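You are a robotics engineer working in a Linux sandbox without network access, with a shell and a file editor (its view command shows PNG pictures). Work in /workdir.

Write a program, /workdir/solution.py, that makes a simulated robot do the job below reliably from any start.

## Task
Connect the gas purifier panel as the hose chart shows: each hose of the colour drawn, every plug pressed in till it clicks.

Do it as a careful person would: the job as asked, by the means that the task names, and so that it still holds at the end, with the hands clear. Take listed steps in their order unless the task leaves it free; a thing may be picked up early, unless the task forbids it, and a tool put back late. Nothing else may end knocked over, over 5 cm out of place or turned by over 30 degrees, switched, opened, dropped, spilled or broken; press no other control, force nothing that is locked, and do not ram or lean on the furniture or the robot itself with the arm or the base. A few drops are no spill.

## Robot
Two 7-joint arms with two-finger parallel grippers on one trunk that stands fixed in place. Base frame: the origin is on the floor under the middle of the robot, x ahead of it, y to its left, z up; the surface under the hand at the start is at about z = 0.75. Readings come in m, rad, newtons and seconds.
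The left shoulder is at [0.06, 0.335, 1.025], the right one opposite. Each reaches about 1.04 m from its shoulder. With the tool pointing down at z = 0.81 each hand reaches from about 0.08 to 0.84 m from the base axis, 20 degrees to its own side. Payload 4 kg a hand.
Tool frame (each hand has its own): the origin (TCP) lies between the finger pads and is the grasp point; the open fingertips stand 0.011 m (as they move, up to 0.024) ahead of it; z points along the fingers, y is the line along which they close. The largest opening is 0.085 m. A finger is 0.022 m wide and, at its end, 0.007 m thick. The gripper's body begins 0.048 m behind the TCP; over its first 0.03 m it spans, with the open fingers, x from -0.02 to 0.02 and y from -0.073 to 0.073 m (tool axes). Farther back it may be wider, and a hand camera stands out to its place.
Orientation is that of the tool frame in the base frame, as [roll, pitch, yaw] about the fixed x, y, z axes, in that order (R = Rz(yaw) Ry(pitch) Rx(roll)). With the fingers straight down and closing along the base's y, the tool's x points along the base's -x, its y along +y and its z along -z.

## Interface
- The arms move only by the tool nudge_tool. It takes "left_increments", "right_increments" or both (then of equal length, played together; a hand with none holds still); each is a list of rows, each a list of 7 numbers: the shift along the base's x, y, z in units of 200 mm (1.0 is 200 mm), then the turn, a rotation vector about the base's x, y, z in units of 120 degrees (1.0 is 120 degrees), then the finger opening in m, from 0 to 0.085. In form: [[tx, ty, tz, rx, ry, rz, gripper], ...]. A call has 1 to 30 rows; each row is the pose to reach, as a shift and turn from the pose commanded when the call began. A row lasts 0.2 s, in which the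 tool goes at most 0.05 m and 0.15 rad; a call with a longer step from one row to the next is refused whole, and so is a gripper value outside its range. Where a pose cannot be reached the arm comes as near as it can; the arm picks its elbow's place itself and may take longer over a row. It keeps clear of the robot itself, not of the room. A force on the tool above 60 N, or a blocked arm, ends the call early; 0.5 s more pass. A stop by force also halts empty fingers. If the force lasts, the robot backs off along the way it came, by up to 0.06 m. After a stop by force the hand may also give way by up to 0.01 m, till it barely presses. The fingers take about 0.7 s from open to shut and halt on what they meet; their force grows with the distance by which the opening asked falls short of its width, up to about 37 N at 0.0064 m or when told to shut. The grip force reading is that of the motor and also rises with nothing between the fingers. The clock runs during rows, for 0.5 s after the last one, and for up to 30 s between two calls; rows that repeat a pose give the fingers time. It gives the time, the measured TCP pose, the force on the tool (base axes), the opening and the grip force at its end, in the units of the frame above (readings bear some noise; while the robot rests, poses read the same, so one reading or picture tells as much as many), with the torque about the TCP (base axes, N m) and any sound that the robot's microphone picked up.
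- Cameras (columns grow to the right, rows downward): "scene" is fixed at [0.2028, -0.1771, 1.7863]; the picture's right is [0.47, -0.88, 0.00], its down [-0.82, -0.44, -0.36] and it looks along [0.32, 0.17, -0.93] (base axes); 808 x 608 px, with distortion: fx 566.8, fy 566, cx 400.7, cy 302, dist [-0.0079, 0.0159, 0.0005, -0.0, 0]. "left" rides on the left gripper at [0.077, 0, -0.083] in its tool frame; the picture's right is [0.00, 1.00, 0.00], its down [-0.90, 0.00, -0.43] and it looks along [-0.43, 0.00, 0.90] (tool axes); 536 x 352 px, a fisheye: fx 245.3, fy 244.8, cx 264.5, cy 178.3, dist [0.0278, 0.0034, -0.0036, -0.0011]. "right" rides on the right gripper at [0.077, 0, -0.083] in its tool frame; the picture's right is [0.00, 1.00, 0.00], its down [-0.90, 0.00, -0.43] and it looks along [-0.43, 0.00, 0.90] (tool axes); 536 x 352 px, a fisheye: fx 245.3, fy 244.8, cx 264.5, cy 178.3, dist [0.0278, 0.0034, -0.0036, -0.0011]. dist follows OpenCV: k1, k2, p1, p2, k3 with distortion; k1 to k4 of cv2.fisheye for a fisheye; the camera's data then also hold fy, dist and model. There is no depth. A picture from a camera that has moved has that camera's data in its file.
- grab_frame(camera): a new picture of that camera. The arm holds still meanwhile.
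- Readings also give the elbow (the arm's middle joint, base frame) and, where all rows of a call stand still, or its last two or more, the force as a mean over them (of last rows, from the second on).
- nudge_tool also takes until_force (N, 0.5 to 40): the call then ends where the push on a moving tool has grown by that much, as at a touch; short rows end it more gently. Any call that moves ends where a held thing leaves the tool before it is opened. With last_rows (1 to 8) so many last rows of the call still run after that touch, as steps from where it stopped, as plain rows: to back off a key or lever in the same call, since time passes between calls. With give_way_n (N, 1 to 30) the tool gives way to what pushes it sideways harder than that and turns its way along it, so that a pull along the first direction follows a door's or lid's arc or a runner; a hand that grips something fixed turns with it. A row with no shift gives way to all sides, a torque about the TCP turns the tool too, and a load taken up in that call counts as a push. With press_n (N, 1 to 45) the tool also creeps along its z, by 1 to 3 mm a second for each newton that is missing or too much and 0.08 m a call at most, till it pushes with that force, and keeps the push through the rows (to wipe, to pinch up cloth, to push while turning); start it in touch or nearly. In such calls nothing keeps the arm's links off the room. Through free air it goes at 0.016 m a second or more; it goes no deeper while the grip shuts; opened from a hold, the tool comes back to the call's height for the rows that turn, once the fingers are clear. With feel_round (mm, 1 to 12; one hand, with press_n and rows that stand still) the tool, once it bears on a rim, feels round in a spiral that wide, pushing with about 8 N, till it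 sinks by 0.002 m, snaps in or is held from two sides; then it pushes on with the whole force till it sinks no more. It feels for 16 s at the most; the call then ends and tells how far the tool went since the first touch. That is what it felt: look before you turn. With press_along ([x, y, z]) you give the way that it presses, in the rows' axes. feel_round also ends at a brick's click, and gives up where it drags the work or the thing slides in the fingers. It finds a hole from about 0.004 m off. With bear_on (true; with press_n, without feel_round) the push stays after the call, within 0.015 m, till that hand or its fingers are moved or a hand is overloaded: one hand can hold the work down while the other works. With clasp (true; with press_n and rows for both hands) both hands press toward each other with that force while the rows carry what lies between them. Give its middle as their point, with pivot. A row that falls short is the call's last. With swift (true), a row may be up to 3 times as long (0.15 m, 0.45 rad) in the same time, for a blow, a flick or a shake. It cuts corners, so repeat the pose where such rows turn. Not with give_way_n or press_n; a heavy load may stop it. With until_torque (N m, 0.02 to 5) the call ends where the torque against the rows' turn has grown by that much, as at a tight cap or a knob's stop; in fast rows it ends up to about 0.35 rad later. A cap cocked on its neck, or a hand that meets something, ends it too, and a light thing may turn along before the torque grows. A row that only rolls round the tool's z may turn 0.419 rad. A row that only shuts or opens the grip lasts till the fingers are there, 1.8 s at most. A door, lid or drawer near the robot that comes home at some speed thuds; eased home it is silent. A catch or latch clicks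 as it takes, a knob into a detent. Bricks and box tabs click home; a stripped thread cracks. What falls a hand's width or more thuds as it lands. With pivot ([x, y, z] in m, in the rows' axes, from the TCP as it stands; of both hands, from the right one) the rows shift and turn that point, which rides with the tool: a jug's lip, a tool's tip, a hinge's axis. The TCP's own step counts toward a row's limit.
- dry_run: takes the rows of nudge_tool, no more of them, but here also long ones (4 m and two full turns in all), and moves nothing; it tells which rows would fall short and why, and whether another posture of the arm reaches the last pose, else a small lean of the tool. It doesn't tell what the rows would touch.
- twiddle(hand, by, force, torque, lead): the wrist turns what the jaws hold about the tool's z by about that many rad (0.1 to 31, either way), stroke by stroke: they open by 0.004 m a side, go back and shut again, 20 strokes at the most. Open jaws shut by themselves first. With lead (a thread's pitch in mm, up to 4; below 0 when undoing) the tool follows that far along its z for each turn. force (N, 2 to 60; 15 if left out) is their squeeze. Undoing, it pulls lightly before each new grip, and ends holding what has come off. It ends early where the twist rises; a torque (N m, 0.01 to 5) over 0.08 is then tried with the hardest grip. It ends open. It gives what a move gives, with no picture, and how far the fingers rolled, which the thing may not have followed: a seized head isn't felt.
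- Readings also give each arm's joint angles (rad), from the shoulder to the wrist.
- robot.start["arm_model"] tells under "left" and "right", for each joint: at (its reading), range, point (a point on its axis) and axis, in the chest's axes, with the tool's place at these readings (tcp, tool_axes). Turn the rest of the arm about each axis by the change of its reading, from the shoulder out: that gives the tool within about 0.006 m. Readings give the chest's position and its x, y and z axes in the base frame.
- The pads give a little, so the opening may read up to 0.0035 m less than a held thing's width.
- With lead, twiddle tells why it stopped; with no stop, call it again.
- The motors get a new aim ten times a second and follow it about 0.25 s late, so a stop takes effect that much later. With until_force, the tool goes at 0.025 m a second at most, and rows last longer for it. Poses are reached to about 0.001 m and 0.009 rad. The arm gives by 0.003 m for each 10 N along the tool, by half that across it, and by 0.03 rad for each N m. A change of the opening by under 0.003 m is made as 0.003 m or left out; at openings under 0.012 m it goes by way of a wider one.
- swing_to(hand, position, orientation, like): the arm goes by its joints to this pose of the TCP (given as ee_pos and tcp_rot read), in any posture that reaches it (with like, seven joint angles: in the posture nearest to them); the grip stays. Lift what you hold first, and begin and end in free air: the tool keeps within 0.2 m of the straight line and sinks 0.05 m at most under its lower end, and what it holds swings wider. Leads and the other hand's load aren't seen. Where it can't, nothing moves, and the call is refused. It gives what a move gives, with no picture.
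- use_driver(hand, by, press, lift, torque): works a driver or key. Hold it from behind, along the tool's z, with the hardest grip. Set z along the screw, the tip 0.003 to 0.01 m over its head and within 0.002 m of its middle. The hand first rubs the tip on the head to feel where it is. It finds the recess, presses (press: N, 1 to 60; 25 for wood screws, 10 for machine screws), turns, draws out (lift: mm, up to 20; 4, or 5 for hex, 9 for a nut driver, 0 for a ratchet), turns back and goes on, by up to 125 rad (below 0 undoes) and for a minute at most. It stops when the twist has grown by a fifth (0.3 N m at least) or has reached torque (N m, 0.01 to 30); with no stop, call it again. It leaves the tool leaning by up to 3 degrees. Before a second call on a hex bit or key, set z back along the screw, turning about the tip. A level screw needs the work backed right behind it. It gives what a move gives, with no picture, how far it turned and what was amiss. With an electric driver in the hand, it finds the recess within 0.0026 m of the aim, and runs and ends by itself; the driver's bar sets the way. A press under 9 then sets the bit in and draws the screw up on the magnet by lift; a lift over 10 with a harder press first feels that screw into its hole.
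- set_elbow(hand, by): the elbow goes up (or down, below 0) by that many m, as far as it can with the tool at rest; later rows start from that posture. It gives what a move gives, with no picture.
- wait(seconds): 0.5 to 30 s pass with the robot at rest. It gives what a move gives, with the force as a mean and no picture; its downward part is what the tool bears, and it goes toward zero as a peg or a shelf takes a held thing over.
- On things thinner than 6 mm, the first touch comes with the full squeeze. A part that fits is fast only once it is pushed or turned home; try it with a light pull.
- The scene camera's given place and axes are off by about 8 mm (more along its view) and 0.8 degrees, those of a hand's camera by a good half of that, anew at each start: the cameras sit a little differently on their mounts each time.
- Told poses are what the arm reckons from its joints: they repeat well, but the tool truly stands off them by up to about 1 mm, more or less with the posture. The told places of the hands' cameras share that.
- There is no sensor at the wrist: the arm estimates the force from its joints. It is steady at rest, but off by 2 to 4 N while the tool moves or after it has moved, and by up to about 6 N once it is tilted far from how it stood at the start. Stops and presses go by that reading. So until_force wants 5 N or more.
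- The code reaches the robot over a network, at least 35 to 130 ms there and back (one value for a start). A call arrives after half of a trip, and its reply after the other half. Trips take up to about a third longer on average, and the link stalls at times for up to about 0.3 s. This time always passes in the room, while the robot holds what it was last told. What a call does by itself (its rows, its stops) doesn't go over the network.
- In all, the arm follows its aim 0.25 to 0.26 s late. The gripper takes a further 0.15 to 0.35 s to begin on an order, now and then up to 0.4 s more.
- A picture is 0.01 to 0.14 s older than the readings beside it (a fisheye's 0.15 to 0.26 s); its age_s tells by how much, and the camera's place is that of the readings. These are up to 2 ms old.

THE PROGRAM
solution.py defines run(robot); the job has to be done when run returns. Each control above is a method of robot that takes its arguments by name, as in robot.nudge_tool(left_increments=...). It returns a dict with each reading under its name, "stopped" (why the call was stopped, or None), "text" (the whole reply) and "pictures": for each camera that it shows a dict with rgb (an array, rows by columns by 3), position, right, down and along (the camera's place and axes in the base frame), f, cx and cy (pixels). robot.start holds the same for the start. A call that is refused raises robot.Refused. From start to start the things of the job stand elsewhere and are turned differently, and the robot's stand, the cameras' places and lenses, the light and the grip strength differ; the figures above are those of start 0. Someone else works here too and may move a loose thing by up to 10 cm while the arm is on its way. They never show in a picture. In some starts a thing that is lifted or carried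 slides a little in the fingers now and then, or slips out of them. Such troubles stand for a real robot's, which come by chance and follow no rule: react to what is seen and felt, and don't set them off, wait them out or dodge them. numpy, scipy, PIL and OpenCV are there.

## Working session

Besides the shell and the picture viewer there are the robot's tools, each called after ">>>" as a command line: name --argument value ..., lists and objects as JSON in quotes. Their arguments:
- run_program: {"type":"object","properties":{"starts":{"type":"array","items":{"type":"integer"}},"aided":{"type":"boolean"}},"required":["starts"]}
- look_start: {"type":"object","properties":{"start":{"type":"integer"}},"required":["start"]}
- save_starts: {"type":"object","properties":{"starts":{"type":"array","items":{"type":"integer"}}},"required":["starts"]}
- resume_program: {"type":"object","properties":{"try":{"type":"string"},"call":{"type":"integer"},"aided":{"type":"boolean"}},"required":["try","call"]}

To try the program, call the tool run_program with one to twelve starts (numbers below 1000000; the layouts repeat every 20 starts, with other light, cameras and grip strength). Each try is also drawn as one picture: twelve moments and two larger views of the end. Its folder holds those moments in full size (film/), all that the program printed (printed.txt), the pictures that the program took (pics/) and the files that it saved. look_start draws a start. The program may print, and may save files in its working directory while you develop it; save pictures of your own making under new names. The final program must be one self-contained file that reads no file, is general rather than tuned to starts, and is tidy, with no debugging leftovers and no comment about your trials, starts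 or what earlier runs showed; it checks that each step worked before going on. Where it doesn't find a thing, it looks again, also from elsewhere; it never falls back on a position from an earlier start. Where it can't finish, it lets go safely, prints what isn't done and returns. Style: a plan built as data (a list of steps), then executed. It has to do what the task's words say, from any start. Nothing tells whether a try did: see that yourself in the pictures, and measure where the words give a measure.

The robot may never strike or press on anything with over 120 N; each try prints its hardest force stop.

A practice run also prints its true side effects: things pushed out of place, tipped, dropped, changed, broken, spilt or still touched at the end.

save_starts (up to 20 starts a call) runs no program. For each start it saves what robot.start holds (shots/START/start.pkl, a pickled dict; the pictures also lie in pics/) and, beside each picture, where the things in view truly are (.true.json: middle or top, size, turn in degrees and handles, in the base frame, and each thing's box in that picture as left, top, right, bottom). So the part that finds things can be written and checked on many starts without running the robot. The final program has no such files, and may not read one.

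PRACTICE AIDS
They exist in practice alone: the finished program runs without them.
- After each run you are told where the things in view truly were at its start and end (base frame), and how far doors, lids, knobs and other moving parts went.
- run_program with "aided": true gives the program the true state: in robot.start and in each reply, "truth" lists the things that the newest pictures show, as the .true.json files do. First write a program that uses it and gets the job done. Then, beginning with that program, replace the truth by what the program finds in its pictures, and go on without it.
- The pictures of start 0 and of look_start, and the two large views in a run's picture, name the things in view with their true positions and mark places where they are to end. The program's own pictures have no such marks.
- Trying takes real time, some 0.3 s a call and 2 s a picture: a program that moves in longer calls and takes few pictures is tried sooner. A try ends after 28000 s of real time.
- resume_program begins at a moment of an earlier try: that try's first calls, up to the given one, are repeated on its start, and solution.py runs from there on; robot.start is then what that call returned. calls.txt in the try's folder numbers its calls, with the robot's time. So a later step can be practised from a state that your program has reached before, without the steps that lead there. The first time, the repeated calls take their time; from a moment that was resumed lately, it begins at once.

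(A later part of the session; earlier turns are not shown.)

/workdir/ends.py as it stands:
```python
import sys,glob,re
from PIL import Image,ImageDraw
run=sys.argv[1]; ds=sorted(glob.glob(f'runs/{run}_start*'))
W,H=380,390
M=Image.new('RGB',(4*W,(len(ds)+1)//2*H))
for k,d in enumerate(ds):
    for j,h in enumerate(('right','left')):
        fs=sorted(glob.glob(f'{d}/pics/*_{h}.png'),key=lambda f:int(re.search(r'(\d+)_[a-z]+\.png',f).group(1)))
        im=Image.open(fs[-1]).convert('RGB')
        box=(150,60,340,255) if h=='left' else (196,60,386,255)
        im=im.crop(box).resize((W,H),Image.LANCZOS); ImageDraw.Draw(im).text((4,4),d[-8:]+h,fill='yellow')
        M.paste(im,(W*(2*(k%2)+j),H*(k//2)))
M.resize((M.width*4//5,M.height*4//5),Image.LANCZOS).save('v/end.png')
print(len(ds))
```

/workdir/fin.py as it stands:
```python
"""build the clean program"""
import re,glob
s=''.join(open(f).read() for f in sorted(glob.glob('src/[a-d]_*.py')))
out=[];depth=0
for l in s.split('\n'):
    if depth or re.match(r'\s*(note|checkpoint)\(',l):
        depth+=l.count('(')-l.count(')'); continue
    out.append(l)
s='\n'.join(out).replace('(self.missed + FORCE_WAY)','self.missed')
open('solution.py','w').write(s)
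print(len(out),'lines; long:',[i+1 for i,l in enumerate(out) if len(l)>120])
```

```bash
cd /workdir && head -12 runs/055_start205/trace.txt | cut -c1-200; echo ...; awk '/pressed-after 0.4/{f=1} f' runs/055_start205/trace.txt | cut -c1-260 | head -60
```

```text
== checkpoint 0 step 0 {'left': 'askew', 'right': None} 8 [[0.2, 0.8, -1.6, 1.0, -2.1, -1.6, 2.0], [-0.7, 1.0, -2.0, 2.3, -1.9, -1.0, -0.7]]
  ## roll left 2.0 -1.0
      [1 nudge_tool t=1911.7 real=3(+2.6) l:[0.451, -0.126, 1.185] w=0.0 F=[1.4, 0.5, -0.2]  ]
      [2 nudge_tool t=1915.4 real=6(+3.2) l:[0.449, 0.246, 0.99] w=0.0848 F=[0.4, -0.8, -0.5] r:[0.45, -0.194, 0.99] w=0.0853 F=[0.6, -1.0, -0.6]  ]
      [3 grab_frame t= real=7(+1.0) left ]
      [4 grab_frame t= real=8(+0.9) right ]
  ## follow [ 0.57        0.026       0.79       -0.08726646] 0.7175373 [ 0.57071707  0.02595449  0.79       -0.09649076] [ 0.57139566  0.02641937  0.78936256 -0.09712968]
      [5 nudge_tool t=1918.7 real=11(+2.3) l:[0.68, 0.266, 0.979] w=0.0848 F=[0.3, 0.3, -1.4] r:[0.68, -0.214, 0.98] w=0.0853 F=[0.3, -2.6, -1.5]  ]
      [6 grab_frame t= real=12(+0.9) left ]
      [7 grab_frame t= real=13(+0.8) right ]
      [8 nudge_tool t=1923.9 real=18(+4.3) l:[0.374, 0.106, 0.866] w=0.05 F=[0.4, 0.8, 0.4] r:[0.441, -0.194, 1.02] w=0.0505 F=[1.8, -2.0, -0.9]  ]
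      [9 grab_frame t= real=19(+1.0) left ]
...
  ## pressed-after 0.4 12.5
      [108 nudge_tool t=2120.1 real=384(+2.5) l:[0.525, -0.051, 0.818] w=0.0281 F=[1.4, -1.4, -1.0]  ]
      [109 nudge_tool t=2121.2 real=386(+1.7) l:[0.502, -0.042, 0.83] w=0.0284 F=[-0.2, -1.1, -0.4]  ]
      [110 nudge_tool t=2124.5 real=390(+3.8) l:[0.466, -0.042, 0.889] w=0.0284 F=[0.4, 0.3, -1.9]  ]
      [111 nudge_tool t=2130.4 real=396(+6.3) l:[0.445, 0.053, 0.978] w=0.0284 F=[1.6, -1.8, -2.2]  ]
== checkpoint 111 step 0 {'left': None, 'right': 'along'} 9 [[0.4, 0.3, -0.6, 2.0, -2.1, -0.7, -1.6], [-0.8, 1.5, -1.8, 1.9, -1.8, -1.2, 0.2]]
      [112 nudge_tool t=2131.9 real=400(+3.9) r:[0.487, -0.128, 0.9] w=0.0149 F=[1.4, -3.5, -2.0]  ]
      [113 grab_frame t= real=401(+0.9) right ]
      [114 nudge_tool t=2133.3 real=404(+3.6) r:[0.487, -0.127, 0.845] w=0.0149 F=[0.5, -1.8, -0.7]  ]
      [115 grab_frame t= real=405(+0.9) right ]
  ## slide [0.491, -0.116, 0.829] tilt 1.5 None inhand [0.8, 0.0, 20.3] 41.6  slide 0.2 far 2.2 match 0.90
      [116 nudge_tool t=2134.2 real=407(+2.2) r:[0.487, -0.128, 0.834] w=0.0149 F=[1.7, -2.0, 3.6]  ]
      [117 nudge_tool t=2138.1 real=418(+10.2) r:[0.486, -0.13, 0.825] w=0.0149 F=[1.9, -1.5, 0.2] ['the right tool went since the first touch: [-0.0009, -0.0027, -0.0096]', 'stopped in row 5 (right hand): it sank and bears again, or is held from two sides; th
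  ## pressed 5.7 None
      [118 nudge_tool t=2139.6 real=422(+4.6) r:[0.487, -0.128, 0.821] w=0.0149 F=[-1.9, -5.1, 20.9]  ]
  ## pressed 9.2 None
      [119 nudge_tool t=2141.2 real=427(+4.6) r:[0.488, -0.125, 0.822] w=0.0149 F=[-3.8, -6.8, 25.9]  ]
  ## pressed 8.6 None
      [120 nudge_tool t=2142.7 real=432(+4.6) r:[0.486, -0.13, 0.818] w=0.0149 F=[0.4, 0.3, 24.3]  ]
  ## pressed 12.1 None
      [121 nudge_tool t=2144.3 real=436(+4.3) r:[0.485, -0.132, 0.817] w=0.0149 F=[1.0, 2.5, 24.3]  ]
  ## pressed 13.7 None
      [122 nudge_tool t=2145.9 real=440(+4.6) r:[0.487, -0.128, 0.818] w=0.0149 F=[-1.1, -3.3, 26.8]  ]
      [123 nudge_tool t=2147.4 real=444(+3.4) r:[0.487, -0.128, 0.819] w=0.0149 F=[3.1, 1.5, 2.7]  ]
      [124 nudge_tool t=2149.0 real=448(+3.7) r:[0.486, -0.13, 0.879] w=0.0149 F=[1.4, -1.9, -2.6]  ]
      [125 nudge_tool t=2150.3 real=450(+2.8) r:[0.473, -0.165, 0.9] w=0.0149 F=[0.9, -1.4, -1.4]  ]
      [126 grab_frame t= real=451(+0.9) right ]
      [127 nudge_tool t=2151.8 real=454(+2.9) r:[0.473, -0.164, 0.845] w=0.0149 F=[2.2, -2.6, -1.0]  ]
      [128 grab_frame t= real=455(+0.8) right ]
  ## slide [0.477, -0.153, 0.829] tilt 1.4 None inhand [0.8, 0.0, 20.3] 41.6  slide -1.4 far 1.2 match 0.88
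      [129 nudge_tool t=2154.8 real=463(+7.8) r:[0.49, -0.12, 0.836] w=0.0143 F=[0.9, -2.7, -0.8]  ]
      [130 nudge_tool t=2155.6 real=465(+2.1) r:[0.487, -0.127, 0.833] w=0.0143 F=[2.0, -2.0, 0.3]  ]
      [131 nudge_tool t=2165.9 real=495(+29.9) r:[0.488, -0.128, 0.819] w=0.0143 F=[1.5, -1.0, 2.1] ['the right tool went since the first touch: [0.0006, -0.0013, -0.0129]', 'stopped in row 5 (right hand): it sank and bears again, or is held from two sides; th
  ## pressed 11.4 None
      [132 nudge_tool t=2167.5 real=500(+4.9) r:[0.488, -0.126, 0.819] w=0.0143 F=[-5.2, -8.0, 28.0]  ]
  ## pressed 11.2 None
      [133 nudge_tool t=2169.0 real=504(+3.9) r:[0.489, -0.125, 0.82] w=0.0143 F=[-4.4, -8.7, 26.8]  ]
  ## pressed 10.8 None
      [134 nudge_tool t=2170.6 real=509(+5.2) r:[0.487, -0.13, 0.817] w=0.0143 F=[-2.6, -4.4, 23.4]  ]
  ## pressed 13.3 None
      [135 nudge_tool t=2172.2 real=514(+5.0) r:[0.486, -0.132, 0.816] w=0.0143 F=[-2.7, -3.7, 24.6]  ]
  ## pressed 14.4 None
      [136 nudge_tool t=2173.7 real=518(+4.4) r:[0.488, -0.127, 0.818] w=0.0143 F=[-2.5, -4.7, 26.2]  ]
      [137 nudge_tool t=2175.3 real=523(+5.1) r:[0.488, -0.127, 0.818] w=0.0143 F=[2.3, -0.5, 2.6]  ]
      [138 nudge_tool t=2176.8 real=528(+4.2) r:[0.486, -0.128, 0.878] w=0.0143 F=[1.8, -1.5, -1.4]  ]
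      [139 nudge_tool t=2178.2 real=531(+3.3) r:[0.47, -0.174, 0.9] w=0.0143 F=[1.2, -0.7, -2.0]  ]
      [140 grab_frame t= real=532(+0.9) right ]
      [141 nudge_tool t=2179.7 real=535(+3.4) r:[0.47, -0.175, 0.844] w=0.0143 F=[1.6, -1.9, 0.7]  ]
      [142 grab_frame t= real=536(+0.9) right ]
  ## slide [0.474, -0.163, 0.829] tilt 1.4 None inhand [0.8, 0.0, 20.3] 41.6  slide -2.1 far 2.0 match 0.90
      [143 nudge_tool t=2183.1 real=544(+7.9) r:[0.49, -0.12, 0.834] w=0.0143 F=[1.7, -3.9, -1.3]  ]
      [144 nudge_tool t=2183.8 real=546(+1.6) r:[0.486, -0.128, 0.831] w=0.0143 F=[1.0, -1.2, -1.2]  ]
      [145 nudge_tool t=2189.0 real=557(+11.3) r:[0.487, -0.128, 0.816] w=0.0143 F=[1.6, -2.6, 0.6] ['the right tool went since the first touch: [0.0005, -0.0009, -0.0128]', 'heard: snap', 'stopped in row 5 (right hand): it sank and bears again, or is held fro
  ## pressed 12.6 snap
      [146 nudge_tool t=2190.6 real=561(+4.5) r:[0.487, -0.129, 0.816] w=0.0143 F=[-4.4, -7.8, 27.2]  ]
      [147 nudge_tool t=2192.1 real=566(+4.2) r:[0.487, -0.128, 0.816] w=0.0143 F=[1.3, -1.3, 1.8]  ]
  ## pressed-after 0.6 12.6
      [148 nudge_tool t=2193.3 real=568(+2.6) r:[0.487, -0.128, 0.815] w=0.0284 F=[0.5, -1.4, -1.0]  ]
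      [149 nudge_tool t=2194.2 real=570(+1.6) r:[0.478, -0.152, 0.827] w=0.0284 F=[1.9, -1.7, -1.9]  ]
      [150 nudge_tool t=2197.5 real=572(+2.4) r:[0.467, -0.185, 0.885] w=0.0284 F=[2.6, -1.8, -2.1]  ]
```

>>> resume_program --try "052_start205" --call 744

```text
start 205: the program ran to its end; ended at 1506 s after 118 calls; force stops 0; side effects: none; picture: runs/056_start205/film.png
truly, at the start (base frame, m): brown gas hose middle [0.464, 0.126, 0.753]; brown hose plug middle [0.386, 0.162, 0.757], turned -101.0 degrees; brown hose plug middle [0.378, 0.123, 0.757], turned -102.0 degrees; brown gas hose middle [0.64, -0.291, 0.753]; brown hose plug middle [0.563, -0.253, 0.757], turned -102.0 degrees; brown hose plug middle [0.554, -0.293, 0.757], turned -103.0 degrees; brown gas hose middle [0.789, -0.285, 0.753]; brown hose plug middle [0.705, -0.267, 0.757], turned -89.0 degrees; brown hose plug middle [0.706, -0.307, 0.757], turned -89.0 degrees; red gas hose middle [0.656, 0.286, 0.753]; red hose plug middle [0.598, 0.349, 0.757], turned -124.0 degrees; red hose plug middle [0.576, 0.315, 0.757], turned -124.0 degrees; red gas hose middle [0.768, -0.206, 0.753]; red hose plug middle [0.685, -0.188, 0.757], turned -88.0 degrees; red hose plug middle [0.686, -0.228, 0.757], turned -88.0 degrees; blue gas hose middle [0.771, 0.286, 0.753]
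truly, at the end (base frame, m): brown gas hose middle [0.662, 0.11, 0.849]; brown hose plug middle [0.651, 0.169, 0.801], turned 150.0 degrees; brown hose plug middle [0.604, 0.101, 0.801], turned -79.0 degrees; brown gas hose middle [0.631, 0.012, 0.868]; brown hose plug middle [0.589, -0.054, 0.801], turned 104.0 degrees; brown hose plug middle [0.656, 0.096, 0.801], turned 173.0 degrees; brown gas hose middle [0.634, -0.096, 0.878]; brown hose plug middle [0.622, -0.13, 0.801], turned -124.0 degrees; brown hose plug middle [0.641, -0.059, 0.801], turned -141.0 degrees; red gas hose middle [0.658, 0.29, 0.753]; red hose plug middle [0.596, 0.35, 0.758], turned -121.0 degrees; red hose plug middle [0.576, 0.315, 0.758], turned -122.0 degrees; red gas hose middle [0.768, -0.206, 0.753]; red hose plug middle [0.685, -0.188, 0.757], turned -88.0 degrees; red hose plug middle [0.686, -0.228, 0.757], turned -88.0 degrees; blue gas hose middle [0.502, -0.101, 0.82]
seated ['OXYGEN OUT', 'CARRIER', 'OXYGEN IN', 'MOISTURE OUT', 'HELIUM', 'MOISTURE IN', 'AIR', 'DUST IN', 'DUST OUT', 'FLAME']
```

```bash
cd /workdir && grep -E '##|!!' runs/056_start205/trace.txt | grep -v "still" | cut -c1-170
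```

```text
  ## roll left 1.9 -1.0
  ## follow [ 0.57        0.026       0.79       -0.08726646] 0.7139538 [ 0.57107326  0.02625514  0.79       -0.09762904] [ 0.57139566  0.02641937  0.78936256 -0.09712968
  ## lying [0.401, 0.107, 0.757] tilt 90.0 [0.88]   108 107
  ## lifted 0.0 None
  ## hanging0 [0.423, 0.013, 0.986] tilt 49.6 [1.0, 0.76]   86 0.0
  ## roll left -0.2 -3.0
  ## hanging0 [0.433, -0.002, 0.961] tilt 74.4 [1.0, 1.0]   -77 2.7
  ## hanging0 [0.439, 0.013, 0.996] tilt 49.0 [0.86, 0.95]   -153 1.9
  ## hanging2 [0.438, 0.014, 0.995] tilt 52.0 [0.86, 0.76, 0.81]  
  ## between [0.441, 0.016, 0.995] tilt 53.5 [0.95, 0.52]   [-2.6, 0.4, 3.0]
  ## held [0.439, 0.014, 0.994] tilt 51.9 None inhand [-0.2, 0.0, 16.8] 97.0 
  ## roll left -2.0 0.4
  ## taut [0.2, -3.3, -1.2] [1.0, 1.0, -0.4] 0.3053628491517384
  ## hanging [0.423, 0.012, 1.003] tilt 13.3 [1.0, 0.74]  
  ## hanging2 [0.423, 0.012, 1.004] tilt 14.3 [0.93, 0.79, 1.0]  
  ## between [0.423, 0.014, 1.003] tilt 14.6 [0.93, 0.88]   [-1.3, 0.1, 2.1]
  ## held [0.424, 0.014, 1.003] tilt 14.3 None inhand [1.2, -0.0, 21.2] 41.7 
  ## slide [0.424, 0.014, 1.003] tilt 14.3 None inhand [1.2, -0.0, 21.2] 41.7  slide 1.0 far 4.2 match 0.95
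  ## hanging [0.392, 0.006, 0.998] tilt 15.1 [1.0, 0.88]  
  ## hanging2 [0.393, 0.007, 0.998] tilt 16.1 [1.0, 0.71, 0.86]  
  ## between [0.393, 0.007, 0.998] tilt 14.8 [0.83, 0.62]   [-0.2, 0.3, -0.4]
  ## held [0.393, 0.007, 0.998] tilt 16.1 None inhand [1.2, 0.0, 19.4] 35.0 
  ## slide [0.393, 0.007, 0.998] tilt 16.1 None inhand [1.2, 0.0, 19.4] 35.0  slide 0.3 far 7.0 match 0.98
  ## slide [0.538, -0.048, 0.829] tilt 1.6 None inhand [1.2, 0.0, 19.4] 35.0  slide 0.6 far 10.5 match 0.93
  ## pressed 11.4 snap
  ## pressed-after -0.6 11.6
  ## slide [0.491, -0.116, 0.828] tilt 1.4 None inhand [1.2, -0.0, 21.2] 41.7  slide 0.8 far 1.7 match 1.00
  ## pressed 6.9 None
  ## pressed 10.6 snap
  ## pressed-after -1.6 10.4
```

```bash
cd /workdir && cp -r src src_v10 && python3 fin.py && python3 -m py_compile solution.py && grep -n "note(\|checkpoint\|FORCE_WAY\|open(" solution.py; cp solution.py final_v10.py; diff final_v9.py final_v10.py
```

```text
1388 lines; long: []
681c681,682
<     ASKEW = Plug(GRIP_AT, heading(0), None)     # a plug that lies across the fingers, unfit for plugging in
---
>     ACROSS = 55                                 # degrees off the fingers, over which a plug cannot be plugged in
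>     ASKEW = Plug(GRIP_AT, heading(0), None)     # such a plug
718c719
<         return self.angle(hand) > 55
---
>         return self.angle(hand) > self.ACROSS
1019,1020c1020,1021
<         rot = lean(bearing(plug.axis), np.clip(90 - slant(plug.axis), 28, 45))
<         return plug.place - rot @ self.GRIP_AT + back * heading(bearing(plug.axis)), rot, None
---
>         rot = lean(bearing(plug.axis), np.clip(100 - slant(plug.axis), 28, 45))
>         return plug.place - 0.015 * rot[:, 2] + back * heading(bearing(plug.axis)), rot, None
1134c1135,1137
<         if between.match[0] < 0.6 or np.linalg.norm(between.place - plug.place) > 0.004:
---
>         # A plug that is taken across the fingers, only to straighten its hose, need not sit exactly.
>         within = 0.02 if plug.axis @ rot[:, 2] < np.cos(np.radians(self.ACROSS)) else 0.004
>         if between.match[0] < 0.6 or np.linalg.norm(between.place - plug.place) > within:
```

>>> run_program --starts '[305,314,319,317,307,301,306,309,311,315,313,316]'

```text
start 305: the program ran to its end; ended at 962 s after 563 calls; force stops 0; side effects: none; picture: runs/057_start305/film.png
truly, at the start (base frame, m): brown gas hose middle [0.464, 0.126, 0.753]; brown hose plug middle [0.386, 0.162, 0.757], turned -101.0 degrees; brown hose plug middle [0.378, 0.123, 0.757], turned -102.0 degrees; brown gas hose middle [0.64, -0.291, 0.753]; brown hose plug middle [0.563, -0.254, 0.757], turned -102.0 degrees; brown hose plug middle [0.554, -0.293, 0.757], turned -103.0 degrees; brown gas hose middle [0.788, -0.285, 0.753]; brown hose plug middle [0.705, -0.267, 0.757], turned -89.0 degrees; brown hose plug middle [0.706, -0.307, 0.757], turned -89.0 degrees; red gas hose middle [0.656, 0.286, 0.753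]; red hose plug middle [0.598, 0.348, 0.757], turned -124.0 degrees; red hose plug middle [0.576, 0.315, 0.757], turned -124.0 degrees; red gas hose middle [0.768, -0.206, 0.753]; red hose plug middle [0.684, -0.189, 0.757], turned -88.0 degrees; red hose plug middle [0.686, -0.228, 0.757], turned -88.0 degrees; blue gas hose middle [0.771, 0.286, 0.753]
truly, at the end (base frame, m): brown gas hose middle [0.663, 0.114, 0.845]; brown hose plug middle [0.651, 0.168, 0.801], turned 133.0 degrees; brown hose plug middle [0.604, 0.101, 0.801], turned -68.0 degrees; brown gas hose middle [0.612, 0.023, 0.868]; brown hose plug middle [0.589, -0.055, 0.801], turned -4.0 degrees; brown hose plug middle [0.656, 0.095, 0.801], turned 176.0 degrees; brown gas hose middle [0.674, -0.089, 0.835]; brown hose plug middle [0.641, -0.06, 0.801], turned -110.0 degrees; brown hose plug middle [0.622, -0.13, 0.801], turned 14.0 degrees; red gas hose middle [0.534, 0.159, 0.875]; red hose plug middle [0.501, 0.111, 0.801], turned -35.0 degrees; red hose plug middle [0.585, 0.175, 0.801], turned 139.0 degrees; red gas hose middle [0.547, -0.054, 0.847]; red hose plug middle [0.486, -0.045, 0.801], turned -108.0 degrees; red hose plug middle [0.557, -0.124, 0.801], turned 44.0 degrees; blue gas hose middle [0.571, 0.142, 0.824]
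OXYGEN IN to MOISTURE OUT: the brown plug gave way to the hand
OXYGEN IN to MOISTURE OUT: the brown plug gave way to the hand
DUST OUT to FLAME: the blue plug gave way to the hand
DUST OUT to FLAME: the blue plug gave way to the hand
HYDROGEN to CARBON IN: the red plug gave way to the hand
HYDROGEN to CARBON IN: the red plug gave way to the hand

start 314: the program ran to its end; ended at 1225 s after 672 calls; force stops 0; side effects: none; picture: runs/057_start314/film.png
truly, at the start (base frame, m): brown gas hose middle [0.608, 0.283, 0.753]; brown hose plug middle [0.523, 0.27, 0.757], turned -68.0 degrees; brown hose plug middle [0.538, 0.233, 0.757], turned -68.0 degrees; brown gas hose middle [0.59, -0.312, 0.753]; brown hose plug middle [0.509, -0.283, 0.757], turned -96.0 degrees; brown hose plug middle [0.505, -0.323, 0.757], turned -96.0 degrees; brown gas hose middle [0.82, -0.313, 0.753]; brown hose plug middle [0.742, -0.278, 0.757], turned -101.0 degrees; brown hose plug middle [0.735, -0.317, 0.757], turned -101.0 degrees; red gas hose middle [0.447, 0.355, 0.753]; red hose plug middle [0.362, 0.335, 0.757], turned -58.0 degrees; red hose plug middle [0.383, 0.301, 0.757], turned -58.0 degrees; red gas hose middle [0.776, -0.188, 0.753]; red hose plug middle [0.708, -0.132, 0.757], turned -96.0 degrees; red hose plug middle [0.703, -0.172, 0.757], turned -97.0 degrees; blue gas hose middle [0.786, 0.293, 0.753]
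truly, at the end (base frame, m): brown gas hose middle [0.558, 0.138, 0.85]; brown hose plug middle [0.571, 0.093, 0.801], turned -27.0 degrees; brown hose plug middle [0.611, 0.165, 0.801], turned -177.0 degrees; brown gas hose middle [0.581, 0.02, 0.866]; brown hose plug middle [0.57, -0.063, 0.801], turned -2.0 degrees; brown hose plug middle [0.623, 0.093, 0.801], turned 171.0 degrees; brown gas hose middle [0.577, -0.101, 0.84]; brown hose plug middle [0.61, -0.135, 0.801], turned -6.0 degrees; brown hose plug middle [0.622, -0.063, 0.801], turned -146.0 degrees; red gas hose middle [0.497, 0.145, 0.875]; red hose plug middle [0.467, 0.094, 0.801], turned -42.0 degrees; red hose plug middle [0.546, 0.165, 0.801], turned 134.0 degrees; red gas hose middle [0.529, -0.076, 0.848]; red hose plug middle [0.466, -0.062, 0.801], turned -133.0 degrees; red hose plug middle [0.544, -0.135, 0.801], turned 31.0 degrees; blue gas hose middle [0.536, 0.131, 0.844]
OXYGEN OUT to CARRIER: the brown plug gave way to the hand
OXYGEN IN to MOISTURE OUT: the brown plug gave way to the hand
DUST OUT to FLAME: the blue plug hangs aslant
DUST OUT to FLAME: the blue plug hangs aslant
DUST OUT to FLAME: the blue plug gave way to the hand

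start 319: the program ran to its end; ended at 1204 s after 673 calls; force stops 0; side effects: none; picture: runs/057_start319/film.png
truly, at the start (base frame, m): brown gas hose middle [0.501, 0.24, 0.753]; brown hose plug middle [0.424, 0.277, 0.757], turned -102.0 degrees; brown hose plug middle [0.416, 0.238, 0.757], turned -102.0 degrees; brown gas hose middle [0.47, -0.167, 0.753]; brown hose plug middle [0.412, -0.104, 0.757], turned -124.0 degrees; brown hose plug middle [0.39, -0.138, 0.757], turned -124.0 degrees; brown gas hose middle [0.855, -0.253, 0.755]; brown hose plug middle [0.773, -0.228, 0.758], turned -93.0 degrees; brown hose plug middle [0.771, -0.269, 0.757], turned -94.0 degrees; red gas hose middle [0.695, 0.378, 0.753]; red hose plug middle [0.616, 0.41, 0.757], turned -99.0 degrees; red hose plug middle [0.61, 0.371, 0.757], turned -99.0 degrees; red gas hose middle [0.78, -0.225, 0.753]; red hose plug middle [0.697, -0.203, 0.757], turned -91.0 degrees; red hose plug middle [0.697, -0.243, 0.757], turned -92.0 degrees; blue gas hose middle [0.81, 0.343, 0.753]
truly, at the end (base frame, m): brown gas hose middle [0.665, 0.047, 0.849]; brown hose plug middle [0.662, 0.14, 0.801], turned -172.0 degrees; brown hose plug middle [0.61, -0.015, 0.801], turned -38.0 degrees; brown gas hose middle [0.624, 0.174, 0.881]; brown hose plug middle [0.61, 0.14, 0.801], turned -40.0 degrees; brown hose plug middle [0.651, 0.212, 0.801], turned 166.0 degrees; brown gas hose middle [0.694, -0.043, 0.832]; brown hose plug middle [0.661, -0.016, 0.801], turned -121.0 degrees; brown hose plug middle [0.649, -0.088, 0.801], turned 49.0 degrees; red gas hose middle [0.533, 0.194, 0.873]; red hose plug middle [0.506, 0.141, 0.801], turned -32.0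 degrees; red hose plug middle [0.585, 0.212, 0.801], turned 149.0 degrees; red gas hose middle [0.569, -0.021, 0.836]; red hose plug middle [0.506, -0.015, 0.801], turned -104.0 degrees; red hose plug middle [0.583, -0.087, 0.801], turned 57.0 degrees; blue gas hose middle [0.531, 0.179, 0.881]
OXYGEN IN to MOISTURE OUT: the brown plug gave way to the hand
HELIUM to MOISTURE IN: the brown plug gave way to the hand
DUST OUT to FLAME: the blue plug is no longer where it was
DUST OUT to FLAME: the blue plug gave way to the hand
HYDROGEN to CARBON IN: the red plug gave way to the hand

start 317: the program ran to its end; ended at 985 s after 549 calls; force stops 0; side effects: none; picture: runs/057_start317/film.png
truly, at the start (base frame, m): brown gas hose middle [0.571, 0.31, 0.753]; brown hose plug middle [0.488, 0.331, 0.757], turned -91.0 degrees; brown hose plug middle [0.488, 0.291, 0.757], turned -91.0 degrees; brown gas hose middle [0.648, -0.266, 0.753]; brown hose plug middle [0.579, -0.216, 0.758], turned -113.0 degrees; brown hose plug middle [0.564, -0.253, 0.757], turned -113.0 degrees; brown gas hose middle [0.739, -0.254, 0.754]; brown hose plug middle [0.659, -0.223, 0.757], turned -98.0 degrees; brown hose plug middle [0.654, -0.263, 0.758], turned -98.0 degrees; red gas hose middle [0.508, 0.362, 0.753]; red hose plug middle [0.434, 0.399, 0.757], turned -108.0 degrees; red hose plug middle [0.421, 0.361, 0.757], turned -109.0 degrees; red gas hose middle [0.756, -0.174, 0.753]; red hose plug middle [0.676, -0.141, 0.757], turned -99.0 degrees; red hose plug middle [0.67, -0.181, 0.757], turned -99.0 degrees; blue gas hose middle [0.754, 0.368, 0.753]
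truly, at the end (base frame, m): brown gas hose middle [0.625, 0.055, 0.841]; brown hose plug middle [0.63, 0.146, 0.801], turned 149.0 degrees; brown hose plug middle [0.564, -0.005, 0.801], turned -44.0 degrees; brown gas hose middle [0.643, 0.172, 0.839]; brown hose plug middle [0.625, 0.219, 0.801], turned -150.0 degrees; brown hose plug middle [0.579, 0.15, 0.801], turned -22.0 degrees; brown gas hose middle [0.566, -0.042, 0.841]; brown hose plug middle [0.597, -0.08, 0.801], turned 4.0 degrees; brown hose plug middle [0.616, -0.01, 0.801], turned -167.0 degrees; red gas hose middle [0.542, 0.171, 0.843]; red hose plug middle [0.559, 0.225, 0.801], turned 122.0 degrees; red hose plug middle [0.475, 0.16, 0.801], turned -81.0 degrees; red gas hose middle [0.524, -0.005, 0.841]; red hose plug middle [0.461, 0.005, 0.801], turned -113.0 degrees; red hose plug middle [0.532, -0.074, 0.801], turned 54.0 degrees; blue gas hose middle [0.548, 0.19, 0.832]
OXYGEN OUT to CARRIER: the brown plug gave way to the hand
DUST OUT to FLAME: the blue plug gave way to the hand
DUST OUT to FLAME: the blue plug gave way to the hand
DUST OUT to FLAME: the blue plug gave way to the hand

start 307: the program ran to its end; ended at 958 s after 519 calls; force stops 0; side effects: none; picture: runs/057_start307/film.png
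truly, at the start (base frame, m): brown gas hose middle [0.656, 0.189, 0.753]; brown hose plug middle [0.58, 0.228, 0.757], turned -104.0 degrees; brown hose plug middle [0.571, 0.19, 0.757], turned -104.0 degrees; brown gas hose middle [0.636, -0.373, 0.753]; brown hose plug middle [0.573, -0.315, 0.757], turned -119.0 degrees; brown hose plug middle [0.553, -0.35, 0.757], turned -119.0 degrees; brown gas hose middle [0.807, -0.386, 0.753]; brown hose plug middle [0.75, -0.322, 0.757], turned -125.0 degrees; brown hose plug middle [0.727, -0.355, 0.757], turned -125.0 degrees; red gas hose middle [0.532, 0.287, 0.753]; red hose plug middle [0.448, 0.299, 0.757], turned -85.0 degrees; red hose plug middle [0.451, 0.259, 0.757], turned -85.0 degrees; red gas hose middle [0.729, -0.186, 0.753]; red hose plug middle [0.673, -0.127, 0.757], turned -90.0 degrees; red hose plug middle [0.673, -0.167, 0.757], turned -90.0 degrees; blue gas hose middle [0.789, 0.25, 0.753]
truly, at the end (base frame, m): brown gas hose middle [0.598, -0.04, 0.844]; brown hose plug middle [0.59, 0.049, 0.801], turned -175.0 degrees; brown hose plug middle [0.542, -0.108, 0.801], turned -58.0 degrees; brown gas hose middle [0.6, 0.076, 0.839]; brown hose plug middle [0.576, 0.121, 0.801], turned -141.0 degrees; brown hose plug middle [0.538, 0.048, 0.801], turned -16.0 degrees; brown gas hose middle [0.554, -0.145, 0.846]; brown hose plug middle [0.584, -0.179, 0.801], turned 1.0 degrees; brown hose plug middle [0.594, -0.107, 0.801], turned -146.0 degrees; red gas hose middle [0.464, -0.152, 0.877]; red hose plug middle [0.518, -0.181, 0.801], turned 43.0 degrees; red hose plug middle [0.438, -0.111, 0.801], turned -137.0 degrees; red gas hose middle [0.487, 0.048, 0.861]; red hose plug middle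 [0.51, 0.119, 0.801], turned -147.0 degrees; red hose plug middle [0.435, 0.045, 0.801], turned -108.0 degrees; blue gas hose middle [0.501, 0.085, 0.836]
OXYGEN OUT to CARRIER: the brown plug gave way to the hand
CARBON OUT to FUEL: the red plug gave way to the hand

start 301: the program ran to its end; ended at 905 s after 506 calls; force stops 0; side effects: none; picture: runs/057_start301/film.png
truly, at the start (base frame, m): brown gas hose middle [0.453, 0.1, 0.753]; brown hose plug middle [0.384, 0.151, 0.757], turned -113.0 degrees; brown hose plug middle [0.368, 0.114, 0.757], turned -113.0 degrees; brown gas hose middle [0.64, -0.283, 0.753]; brown hose plug middle [0.588, -0.277, 0.757], turned -88.0 degrees; brown hose plug middle [0.589, -0.316, 0.757], turned -88.0 degrees; brown gas hose middle [0.815, -0.264, 0.753]; brown hose plug middle [0.73, -0.274, 0.757], turned -71.0 degrees; brown hose plug middle [0.744, -0.311, 0.757], turned -70.0 degrees; red gas hose middle [0.474, 0.287, 0.753]; red hose plug middle [0.406, 0.339, 0.757], turned -114.0 degrees; red hose plug middle [0.39, 0.303, 0.757], turned -115.0 degrees; red gas hose middle [0.731, -0.237, 0.753]; red hose plug middle [0.647, -0.226, 0.757], turned -84.0 degrees; red hose plug middle [0.651, -0.265, 0.757], turned -84.0 degrees; blue gas hose middle [0.74, 0.292, 0.753]
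truly, at the end (base frame, m): brown gas hose middle [0.673, 0.121, 0.839]; brown hose plug middle [0.659, 0.182, 0.801], turned 162.0 degrees; brown hose plug middle [0.617, 0.111, 0.801], turned -77.0 degrees; brown gas hose middle [0.67, 0.029, 0.837]; brown hose plug middle [0.669, 0.11, 0.801], turned 173.0 degrees; brown hose plug middle [0.613, -0.044, 0.801], turned 1.0 degrees; brown gas hose middle [0.699, -0.074, 0.834]; brown hose plug middle [0.665, -0.046, 0.801], turned -106.0 degrees; brown hose plug middle [0.651, -0.118, 0.801], turned 22.0 degrees; red gas hose middle [0.576, 0.118, 0.835]; red hose plug middle [0.593, 0.184, 0.801], turned 119.0 degrees; red hose plug middle [0.513, 0.114, 0.801], turned -75.0 degrees; red gas hose middle [0.534, -0.096, 0.873]; red hose plug middle [0.585, -0.116, 0.801], turned 31.0 degrees; red hose plug middle [0.509, -0.042, 0.801], turned -149.0 degrees; blue gas hose middle [0.582, 0.147, 0.829]
CARBON OUT to FUEL: the red plug gave way to the hand

start 306: the program ran to its end; ended at 1038 s after 545 calls; force stops 0; side effects: none; picture: runs/057_start306/film.png
truly, at the start (base frame, m): brown gas hose middle [0.471, 0.266, 0.753]; brown hose plug middle [0.39, 0.238, 0.757], turned -59.0 degrees; brown hose plug middle [0.412, 0.204, 0.757], turned -58.0 degrees; brown gas hose middle [0.487, -0.267, 0.753]; brown hose plug middle [0.402, -0.263, 0.757], turned -79.0 degrees; brown hose plug middle [0.409, -0.303, 0.757], turned -79.0 degrees; brown gas hose middle [0.769, -0.331, 0.753]; brown hose plug middle [0.684, -0.322, 0.757], turned -82.0 degrees; brown hose plug middle [0.689, -0.362, 0.757], turned -83.0 degrees; red gas hose middle [0.477, 0.311, 0.755]; red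 hose plug middle [0.39, 0.323, 0.757], turned -85.0 degrees; red hose plug middle [0.4, 0.278, 0.758], turned -81.0 degrees; red gas hose middle [0.772, -0.254, 0.753]; red hose plug middle [0.688, -0.237, 0.757], turned -88.0 degrees; red hose plug middle [0.69, -0.277, 0.757], turned -88.0 degrees; blue gas hose middle [0.733, 0.247, 0.753]
truly, at the end (base frame, m): brown gas hose middle [0.576, -0.014, 0.857]; brown hose plug middle [0.57, -0.101, 0.801], turned 6.0 degrees; brown hose plug middle [0.629, 0.053, 0.801], turned 180.0 degrees; brown gas hose middle [0.64, 0.08, 0.839]; brown hose plug middle [0.62, 0.125, 0.801], turned -147.0 degrees; brown hose plug middle [0.577, 0.055, 0.801], turned -23.0 degrees; brown gas hose middle [0.656, -0.131, 0.837]; brown hose plug middle [0.622, -0.103, 0.801], turned -106.0 degrees; brown hose plug middle [0.607, -0.174, 0.801], turned 12.0 degrees; red gas hose middle [0.538, 0.062, 0.837]; red hose plug middle [0.554, 0.128, 0.801], turned 117.0 degrees; red hose plug middle [0.473, 0.06, 0.801], turned -76.0 degrees; red gas hose middle [0.534, -0.112, 0.848]; red hose plug middle [0.466, -0.096, 0.801], turned -108.0 degrees; red hose plug middle [0.541, -0.171, 0.801], turned 56.0 degrees; blue gas hose middle [0.544, 0.094, 0.831]
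OXYGEN IN to MOISTURE OUT: the brown plug gave way to the hand
HELIUM to MOISTURE IN: a hand did not get to its place (out of reach)
DUST OUT to FLAME: the hose is caught

start 309: the program ran to its end; ended at 983 s after 525 calls; force stops 0; side effects: none; picture: runs/057_start309/film.png
truly, at the start (base frame, m): brown gas hose middle [0.549, 0.317, 0.753]; brown hose plug middle [0.477, 0.345, 0.757], turned -112.0 degrees; brown hose plug middle [0.462, 0.308, 0.757], turned -112.0 degrees; brown gas hose middle [0.494, -0.117, 0.753]; brown hose plug middle [0.426, -0.065, 0.757], turned -114.0 degrees; brown hose plug middle [0.41, -0.101, 0.757], turned -114.0 degrees; brown gas hose middle [0.796, -0.218, 0.753]; brown hose plug middle [0.72, -0.179, 0.757], turned -104.0 degrees; brown hose plug middle [0.71, -0.218, 0.757], turned -104.0 degrees; red gas hose middle [0.587, 0.426, 0.753]; red hose plug middle [0.503, 0.438, 0.757], turned -84.0 degrees; red hose plug middle [0.507, 0.398, 0.757], turned -85.0 degrees; red gas hose middle [0.808, -0.119, 0.753]; red hose plug middle [0.728, -0.089, 0.757], turned -97.0 degrees; red hose plug middle [0.723, -0.129, 0.757], turned -97.0 degrees; blue gas hose middle [0.827, 0.39, 0.753]
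truly, at the end (base frame, m): brown gas hose middle [0.693, 0.219, 0.848]; brown hose plug middle [0.682, 0.272, 0.801], turned 169.0 degrees; brown hose plug middle [0.642, 0.201, 0.801], turned -59.0 degrees; brown gas hose middle [0.656, 0.127, 0.868]; brown hose plug middle [0.641, 0.045, 0.801], turned 0.0 degrees; brown hose plug middle [0.694, 0.201, 0.801], turned 168.0 degrees; brown gas hose middle [0.653, 0.008, 0.844]; brown hose plug middle [0.681, -0.028, 0.801], turned -2.0 degrees; brown hose plug middle [0.693, 0.045, 0.801], turned -140.0 degrees; red gas hose middle [0.567, 0.252, 0.875]; red hose plug middle [0.538, 0.201, 0.801], turned -29.0 degrees; red hose plug middle [0.616, 0.273, 0.801], turned 143.0 degrees; red gas hose middle [0.6, 0.041, 0.849]; red hose plug middle [0.537, 0.045, 0.801], turned -102.0 degrees; red hose plug middle [0.615, -0.027, 0.801], turned 56.0 degrees; blue gas hose middle [0.608, 0.234, 0.843]
OXYGEN IN to MOISTURE OUT: the brown plug gave way to the hand
HYDROGEN to CARBON IN: the red plug gave way to the hand

start 311: the program ran to its end; ended at 1268 s after 728 calls; force stops 0; side effects: none; picture: runs/057_start311/film.png
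truly, at the start (base frame, m): brown gas hose middle [0.488, 0.136, 0.753]; brown hose plug middle [0.403, 0.127, 0.757], turned -70.0 degrees; brown hose plug middle [0.416, 0.089, 0.757], turned -71.0 degrees; brown gas hose middle [0.542, -0.381, 0.753]; brown hose plug middle [0.462, -0.349, 0.757], turned -98.0 degrees; brown hose plug middle [0.457, -0.389, 0.757], turned -99.0 degrees; brown gas hose middle [0.878, -0.399, 0.753]; brown hose plug middle [0.802, -0.359, 0.757], turned -104.0 degrees; brown hose plug middle [0.792, -0.398, 0.757], turned -104.0 degrees; red gas hose middle [0.558, 0.266, 0.753]; red hose plug middle [0.471, 0.277, 0.757], turned -77.0 degrees; red hose plug middle [0.48, 0.238, 0.757], turned -78.0 degrees; red gas hose middle [0.784, -0.329, 0.753]; red hose plug middle [0.701, -0.328, 0.757], turned -83.0 degrees; red hose plug middle [0.706, -0.368, 0.757], turned -84.0 degrees; blue gas hose middle [0.86, 0.198, 0.753]
truly, at the end (base frame, m): brown gas hose middle [0.655, 0.038, 0.881]; brown hose plug middle [0.636, -0.002, 0.801], turned -19.0 degrees; brown hose plug middle [0.68, 0.068, 0.801], turned 167.0 degrees; brown gas hose middle [0.656, -0.079, 0.869]; brown hose plug middle [0.627, -0.158, 0.801], turned -66.0 degrees; brown hose plug middle [0.688, -0.005, 0.801], turned 179.0 degrees; brown gas hose middle [0.712, -0.189, 0.835]; brown hose plug middle [0.679, -0.161, 0.801], turned -104.0 degrees; brown hose plug middle [0.663, -0.232, 0.801], turned 17.0 degrees; red gas hose middle [0.566, 0.047, 0.87]; red hose plug middle [0.532, 0.004, 0.801], turned -44.0 degrees; red hose plug middle [0.615, 0.071, 0.801], turned -161.0 degrees; red gas hose middle [0.586, -0.159, 0.852]; red hose plug middle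 [0.523, -0.152, 0.801], turned -85.0 degrees; red hose plug middle [0.597, -0.228, 0.801], turned 36.0 degrees; blue gas hose middle [0.601, 0.021, 0.842]
OXYGEN OUT to CARRIER: a plug slipped out of the fingers
OXYGEN IN to MOISTURE OUT: a plug slipped out of the fingers
HELIUM to MOISTURE IN: the brown plug gave way to the hand
AIR to DUST IN: the blue plug hangs aslant
DUST OUT to FLAME: the blue plug gave way to the hand
DUST OUT to FLAME: the blue plug gave way to the hand
DUST OUT to FLAME: the blue plug gave way to the hand
DUST OUT to FLAME: the blue plug gave way to the hand
HYDROGEN to CARBON IN: the red plug gave way to the hand
HYDROGEN to CARBON IN: the red plug gave way to the hand

start 315: the program ran to its end; ended at 932 s after 512 calls; force stops 0; side effects: none; picture: runs/057_start315/film.png
truly, at the start (base frame, m): brown gas hose middle [0.62, 0.264, 0.753]; brown hose plug middle [0.552, 0.28, 0.757], turned -76.0 degrees; brown hose plug middle [0.561, 0.241, 0.757], turned -76.0 degrees; brown gas hose middle [0.456, -0.227, 0.753]; brown hose plug middle [0.375, -0.202, 0.757], turned -94.0 degrees; brown hose plug middle [0.372, -0.242, 0.757], turned -94.0 degrees; brown gas hose middle [0.773, -0.279, 0.753]; brown hose plug middle [0.688, -0.274, 0.757], turned -80.0 degrees; brown hose plug middle [0.695, -0.313, 0.757], turned -80.0 degrees; red gas hose middle [0.452, 0.28, 0.753]; red hose plug middle [0.386, 0.335, 0.757], turned -116.0 degrees; red hose plug middle [0.369, 0.299, 0.757], turned -116.0 degrees; red gas hose middle [0.74, -0.216, 0.753]; red hose plug middle [0.658, -0.19, 0.757], turned -93.0 degrees; red hose plug middle [0.656, -0.238, 0.757], turned -89.0 degrees; blue gas hose middle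 [0.739, 0.278, 0.753]
truly, at the end (base frame, m): brown gas hose middle [0.604, 0.003, 0.845]; brown hose plug middle [0.601, 0.1, 0.801], turned 138.0 degrees; brown hose plug middle [0.555, -0.057, 0.801], turned -61.0 degrees; brown gas hose middle [0.559, 0.133, 0.88]; brown hose plug middle [0.549, 0.098, 0.801], turned -37.0 degrees; brown hose plug middle [0.586, 0.172, 0.801], turned 170.0 degrees; brown gas hose middle [0.644, -0.081, 0.836]; brown hose plug middle [0.608, -0.055, 0.801], turned -100.0 degrees; brown hose plug middle [0.599, -0.128, 0.801], turned 24.0 degrees; red gas hose middle [0.524, -0.072, 0.844]; red hose plug middle [0.452, -0.062, 0.801], turned -157.0 degrees; red hose plug middle [0.533, -0.131, 0.801], turned 2.0 degrees; red gas hose middle [0.51, 0.121, 0.823]; red hose plug middle [0.52, 0.169, 0.801], turned 135.0 degrees; red hose plug middle [0.445, 0.094, 0.801], turned 36.0 degrees; blue gas hose middle [0.524, -0.103, 0.836]
HELIUM to MOISTURE IN: the brown plug gave way to the hand

start 313: the program ran to its end; ended at 982 s after 519 calls; force stops 0; side effects: none; picture: runs/057_start313/film.png
truly, at the start (base frame, m): brown gas hose middle [0.526, 0.18, 0.753]; brown hose plug middle [0.455, 0.223, 0.757], turned -112.0 degrees; brown hose plug middle [0.44, 0.186, 0.757], turned -112.0 degrees; brown gas hose middle [0.503, -0.222, 0.753]; brown hose plug middle [0.416, -0.22, 0.757], turned -68.0 degrees; brown hose plug middle [0.431, -0.257, 0.757], turned -68.0 degrees; brown gas hose middle [0.877, -0.304, 0.753]; brown hose plug middle [0.791, -0.308, 0.757], turned -74.0 degrees; brown hose plug middle [0.802, -0.347, 0.757], turned -74.0 degrees; red gas hose middle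 [0.608, 0.267, 0.753]; red hose plug middle [0.529, 0.297, 0.757], turned -97.0 degrees; red hose plug middle [0.523, 0.258, 0.757], turned -98.0 degrees; red gas hose middle [0.794, -0.256, 0.753]; red hose plug middle [0.707, -0.248, 0.757], turned -76.0 degrees; red hose plug middle [0.717, -0.286, 0.757], turned -76.0 degrees; blue gas hose middle [0.774, 0.288, 0.753]
truly, at the end (base frame, m): brown gas hose middle [0.691, -0.037, 0.839]; brown hose plug middle [0.693, 0.052, 0.801], turned 154.0 degrees; brown hose plug middle [0.631, -0.099, 0.801], turned -33.0 degrees; brown gas hose middle [0.704, 0.077, 0.839]; brown hose plug middle [0.687, 0.125, 0.801], turned -170.0 degrees; brown hose plug middle [0.642, 0.056, 0.801], turned -18.0 degrees; brown gas hose middle [0.716, -0.133, 0.837]; brown hose plug middle [0.682, -0.103, 0.801], turned -103.0 degrees; brown hose plug middle [0.665, -0.174, 0.801], turned 12.0 degrees; red gas hose middle [0.604, 0.062, 0.843]; red hose plug middle [0.621, 0.129, 0.801], turned 127.0 degrees; red hose plug middle [0.538, 0.064, 0.801], turned -81.0 degrees; red gas hose middle [0.594, -0.116, 0.846]; red hose plug middle [0.527, -0.092, 0.801], turned -116.0 degrees; red hose plug middle [0.599, -0.17, 0.801], turned 43.0 degrees; blue gas hose middle [0.558, 0.097, 0.879]
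AIR to DUST IN: the blue plug gave way to the hand
DUST OUT to FLAME: the blue plug gave way to the hand

start 316: the program ran to its end; ended at 965 s after 524 calls; force stops 0; side effects: none; picture: runs/057_start316/film.png
truly, at the start (base frame, m): brown gas hose middle [0.516, 0.205, 0.753]; brown hose plug middle [0.435, 0.231, 0.757], turned -94.0 degrees; brown hose plug middle [0.432, 0.191, 0.757], turned -94.0 degrees; brown gas hose middle [0.456, -0.292, 0.755]; brown hose plug middle [0.378, -0.261, 0.757], turned -64.0 degrees; brown hose plug middle [0.396, -0.297, 0.757], turned -64.0 degrees; brown gas hose middle [0.802, -0.349, 0.753]; brown hose plug middle [0.719, -0.329, 0.757], turned -90.0 degrees; brown hose plug middle [0.719, -0.369, 0.757], turned -91.0 degrees; red gas hose middle [0.662, 0.289, 0.753]; red hose plug middle [0.589, 0.311, 0.757], turned -91.0 degrees; red hose plug middle [0.589, 0.271, 0.757], turned -91.0 degrees; red gas hose middle [0.753, -0.19, 0.753]; red hose plug middle [0.696, -0.139, 0.757], turned -77.0 degrees; red hose plug middle [0.705, -0.178, 0.757], turned -77.0 degrees; blue gas hose middle [0.781, 0.256, 0.753]
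truly, at the end (base frame, m): brown gas hose middle [0.591, -0.033, 0.839]; brown hose plug middle [0.582, 0.058, 0.801], turned 159.0 degrees; brown hose plug middle [0.541, -0.102, 0.801], turned -30.0 degrees; brown gas hose middle [0.567, 0.06, 0.863]; brown hose plug middle [0.564, 0.129, 0.801], turned -108.0 degrees; brown hose plug middle [0.53, 0.054, 0.801], turned -123.0 degrees; brown gas hose middle [0.555, -0.137, 0.846]; brown hose plug middle [0.587, -0.17, 0.801], turned 3.0 degrees; brown hose plug middle [0.593, -0.098, 0.801], turned -149.0 degrees; red gas hose middle [0.455, -0.164, 0.864]; red hose plug middle [0.521, -0.176, 0.801], turned 35.0 degrees; red hose plug middle [0.438, -0.109, 0.801], turned -134.0 degrees; red gas hose middle [0.476, 0.051, 0.862]; red hose plug middle [0.499, 0.123, 0.801], turned -144.0 degrees; red hose plug middle [0.426, 0.046, 0.801], turned -107.0 degrees; blue gas hose middle [0.492, 0.077, 0.841]
OXYGEN OUT to CARRIER: the brown plug gave way to the hand
```

```bash
cd /workdir; python3 ends.py 057; grep -c "not done" runs/057_start*/printed.txt | tr '\n' ' '; cat runs/057_start*/printed.txt | sed 's/.*: //; s/brown\|blue\|red/X/' | sort | uniq -c; cmp solution.py final_v10.py && cmp solution.py runs/057_start305/solution.py && echo same
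```

```text
12
runs/057_start301/printed.txt:0 runs/057_start305/printed.txt:0 runs/057_start306/printed.txt:0 runs/057_start307/printed.txt:0 runs/057_start309/printed.txt:0 runs/057_start311/printed.txt:0 runs/057_start313/printed.txt:0 runs/057_start314/printed.txt:0 runs/057_start315/printed.txt:0 runs/057_start316/printed.txt:0 runs/057_start317/printed.txt:0 runs/057_start319/printed.txt:0       1 a hand did not get to its place (out of reach)
      2 a plug slipped out of the fingers
     34 the X plug gave way to the hand
      3 the X plug hangs aslant
      1 the X plug is no longer where it was
      1 the hose is caught
same
```

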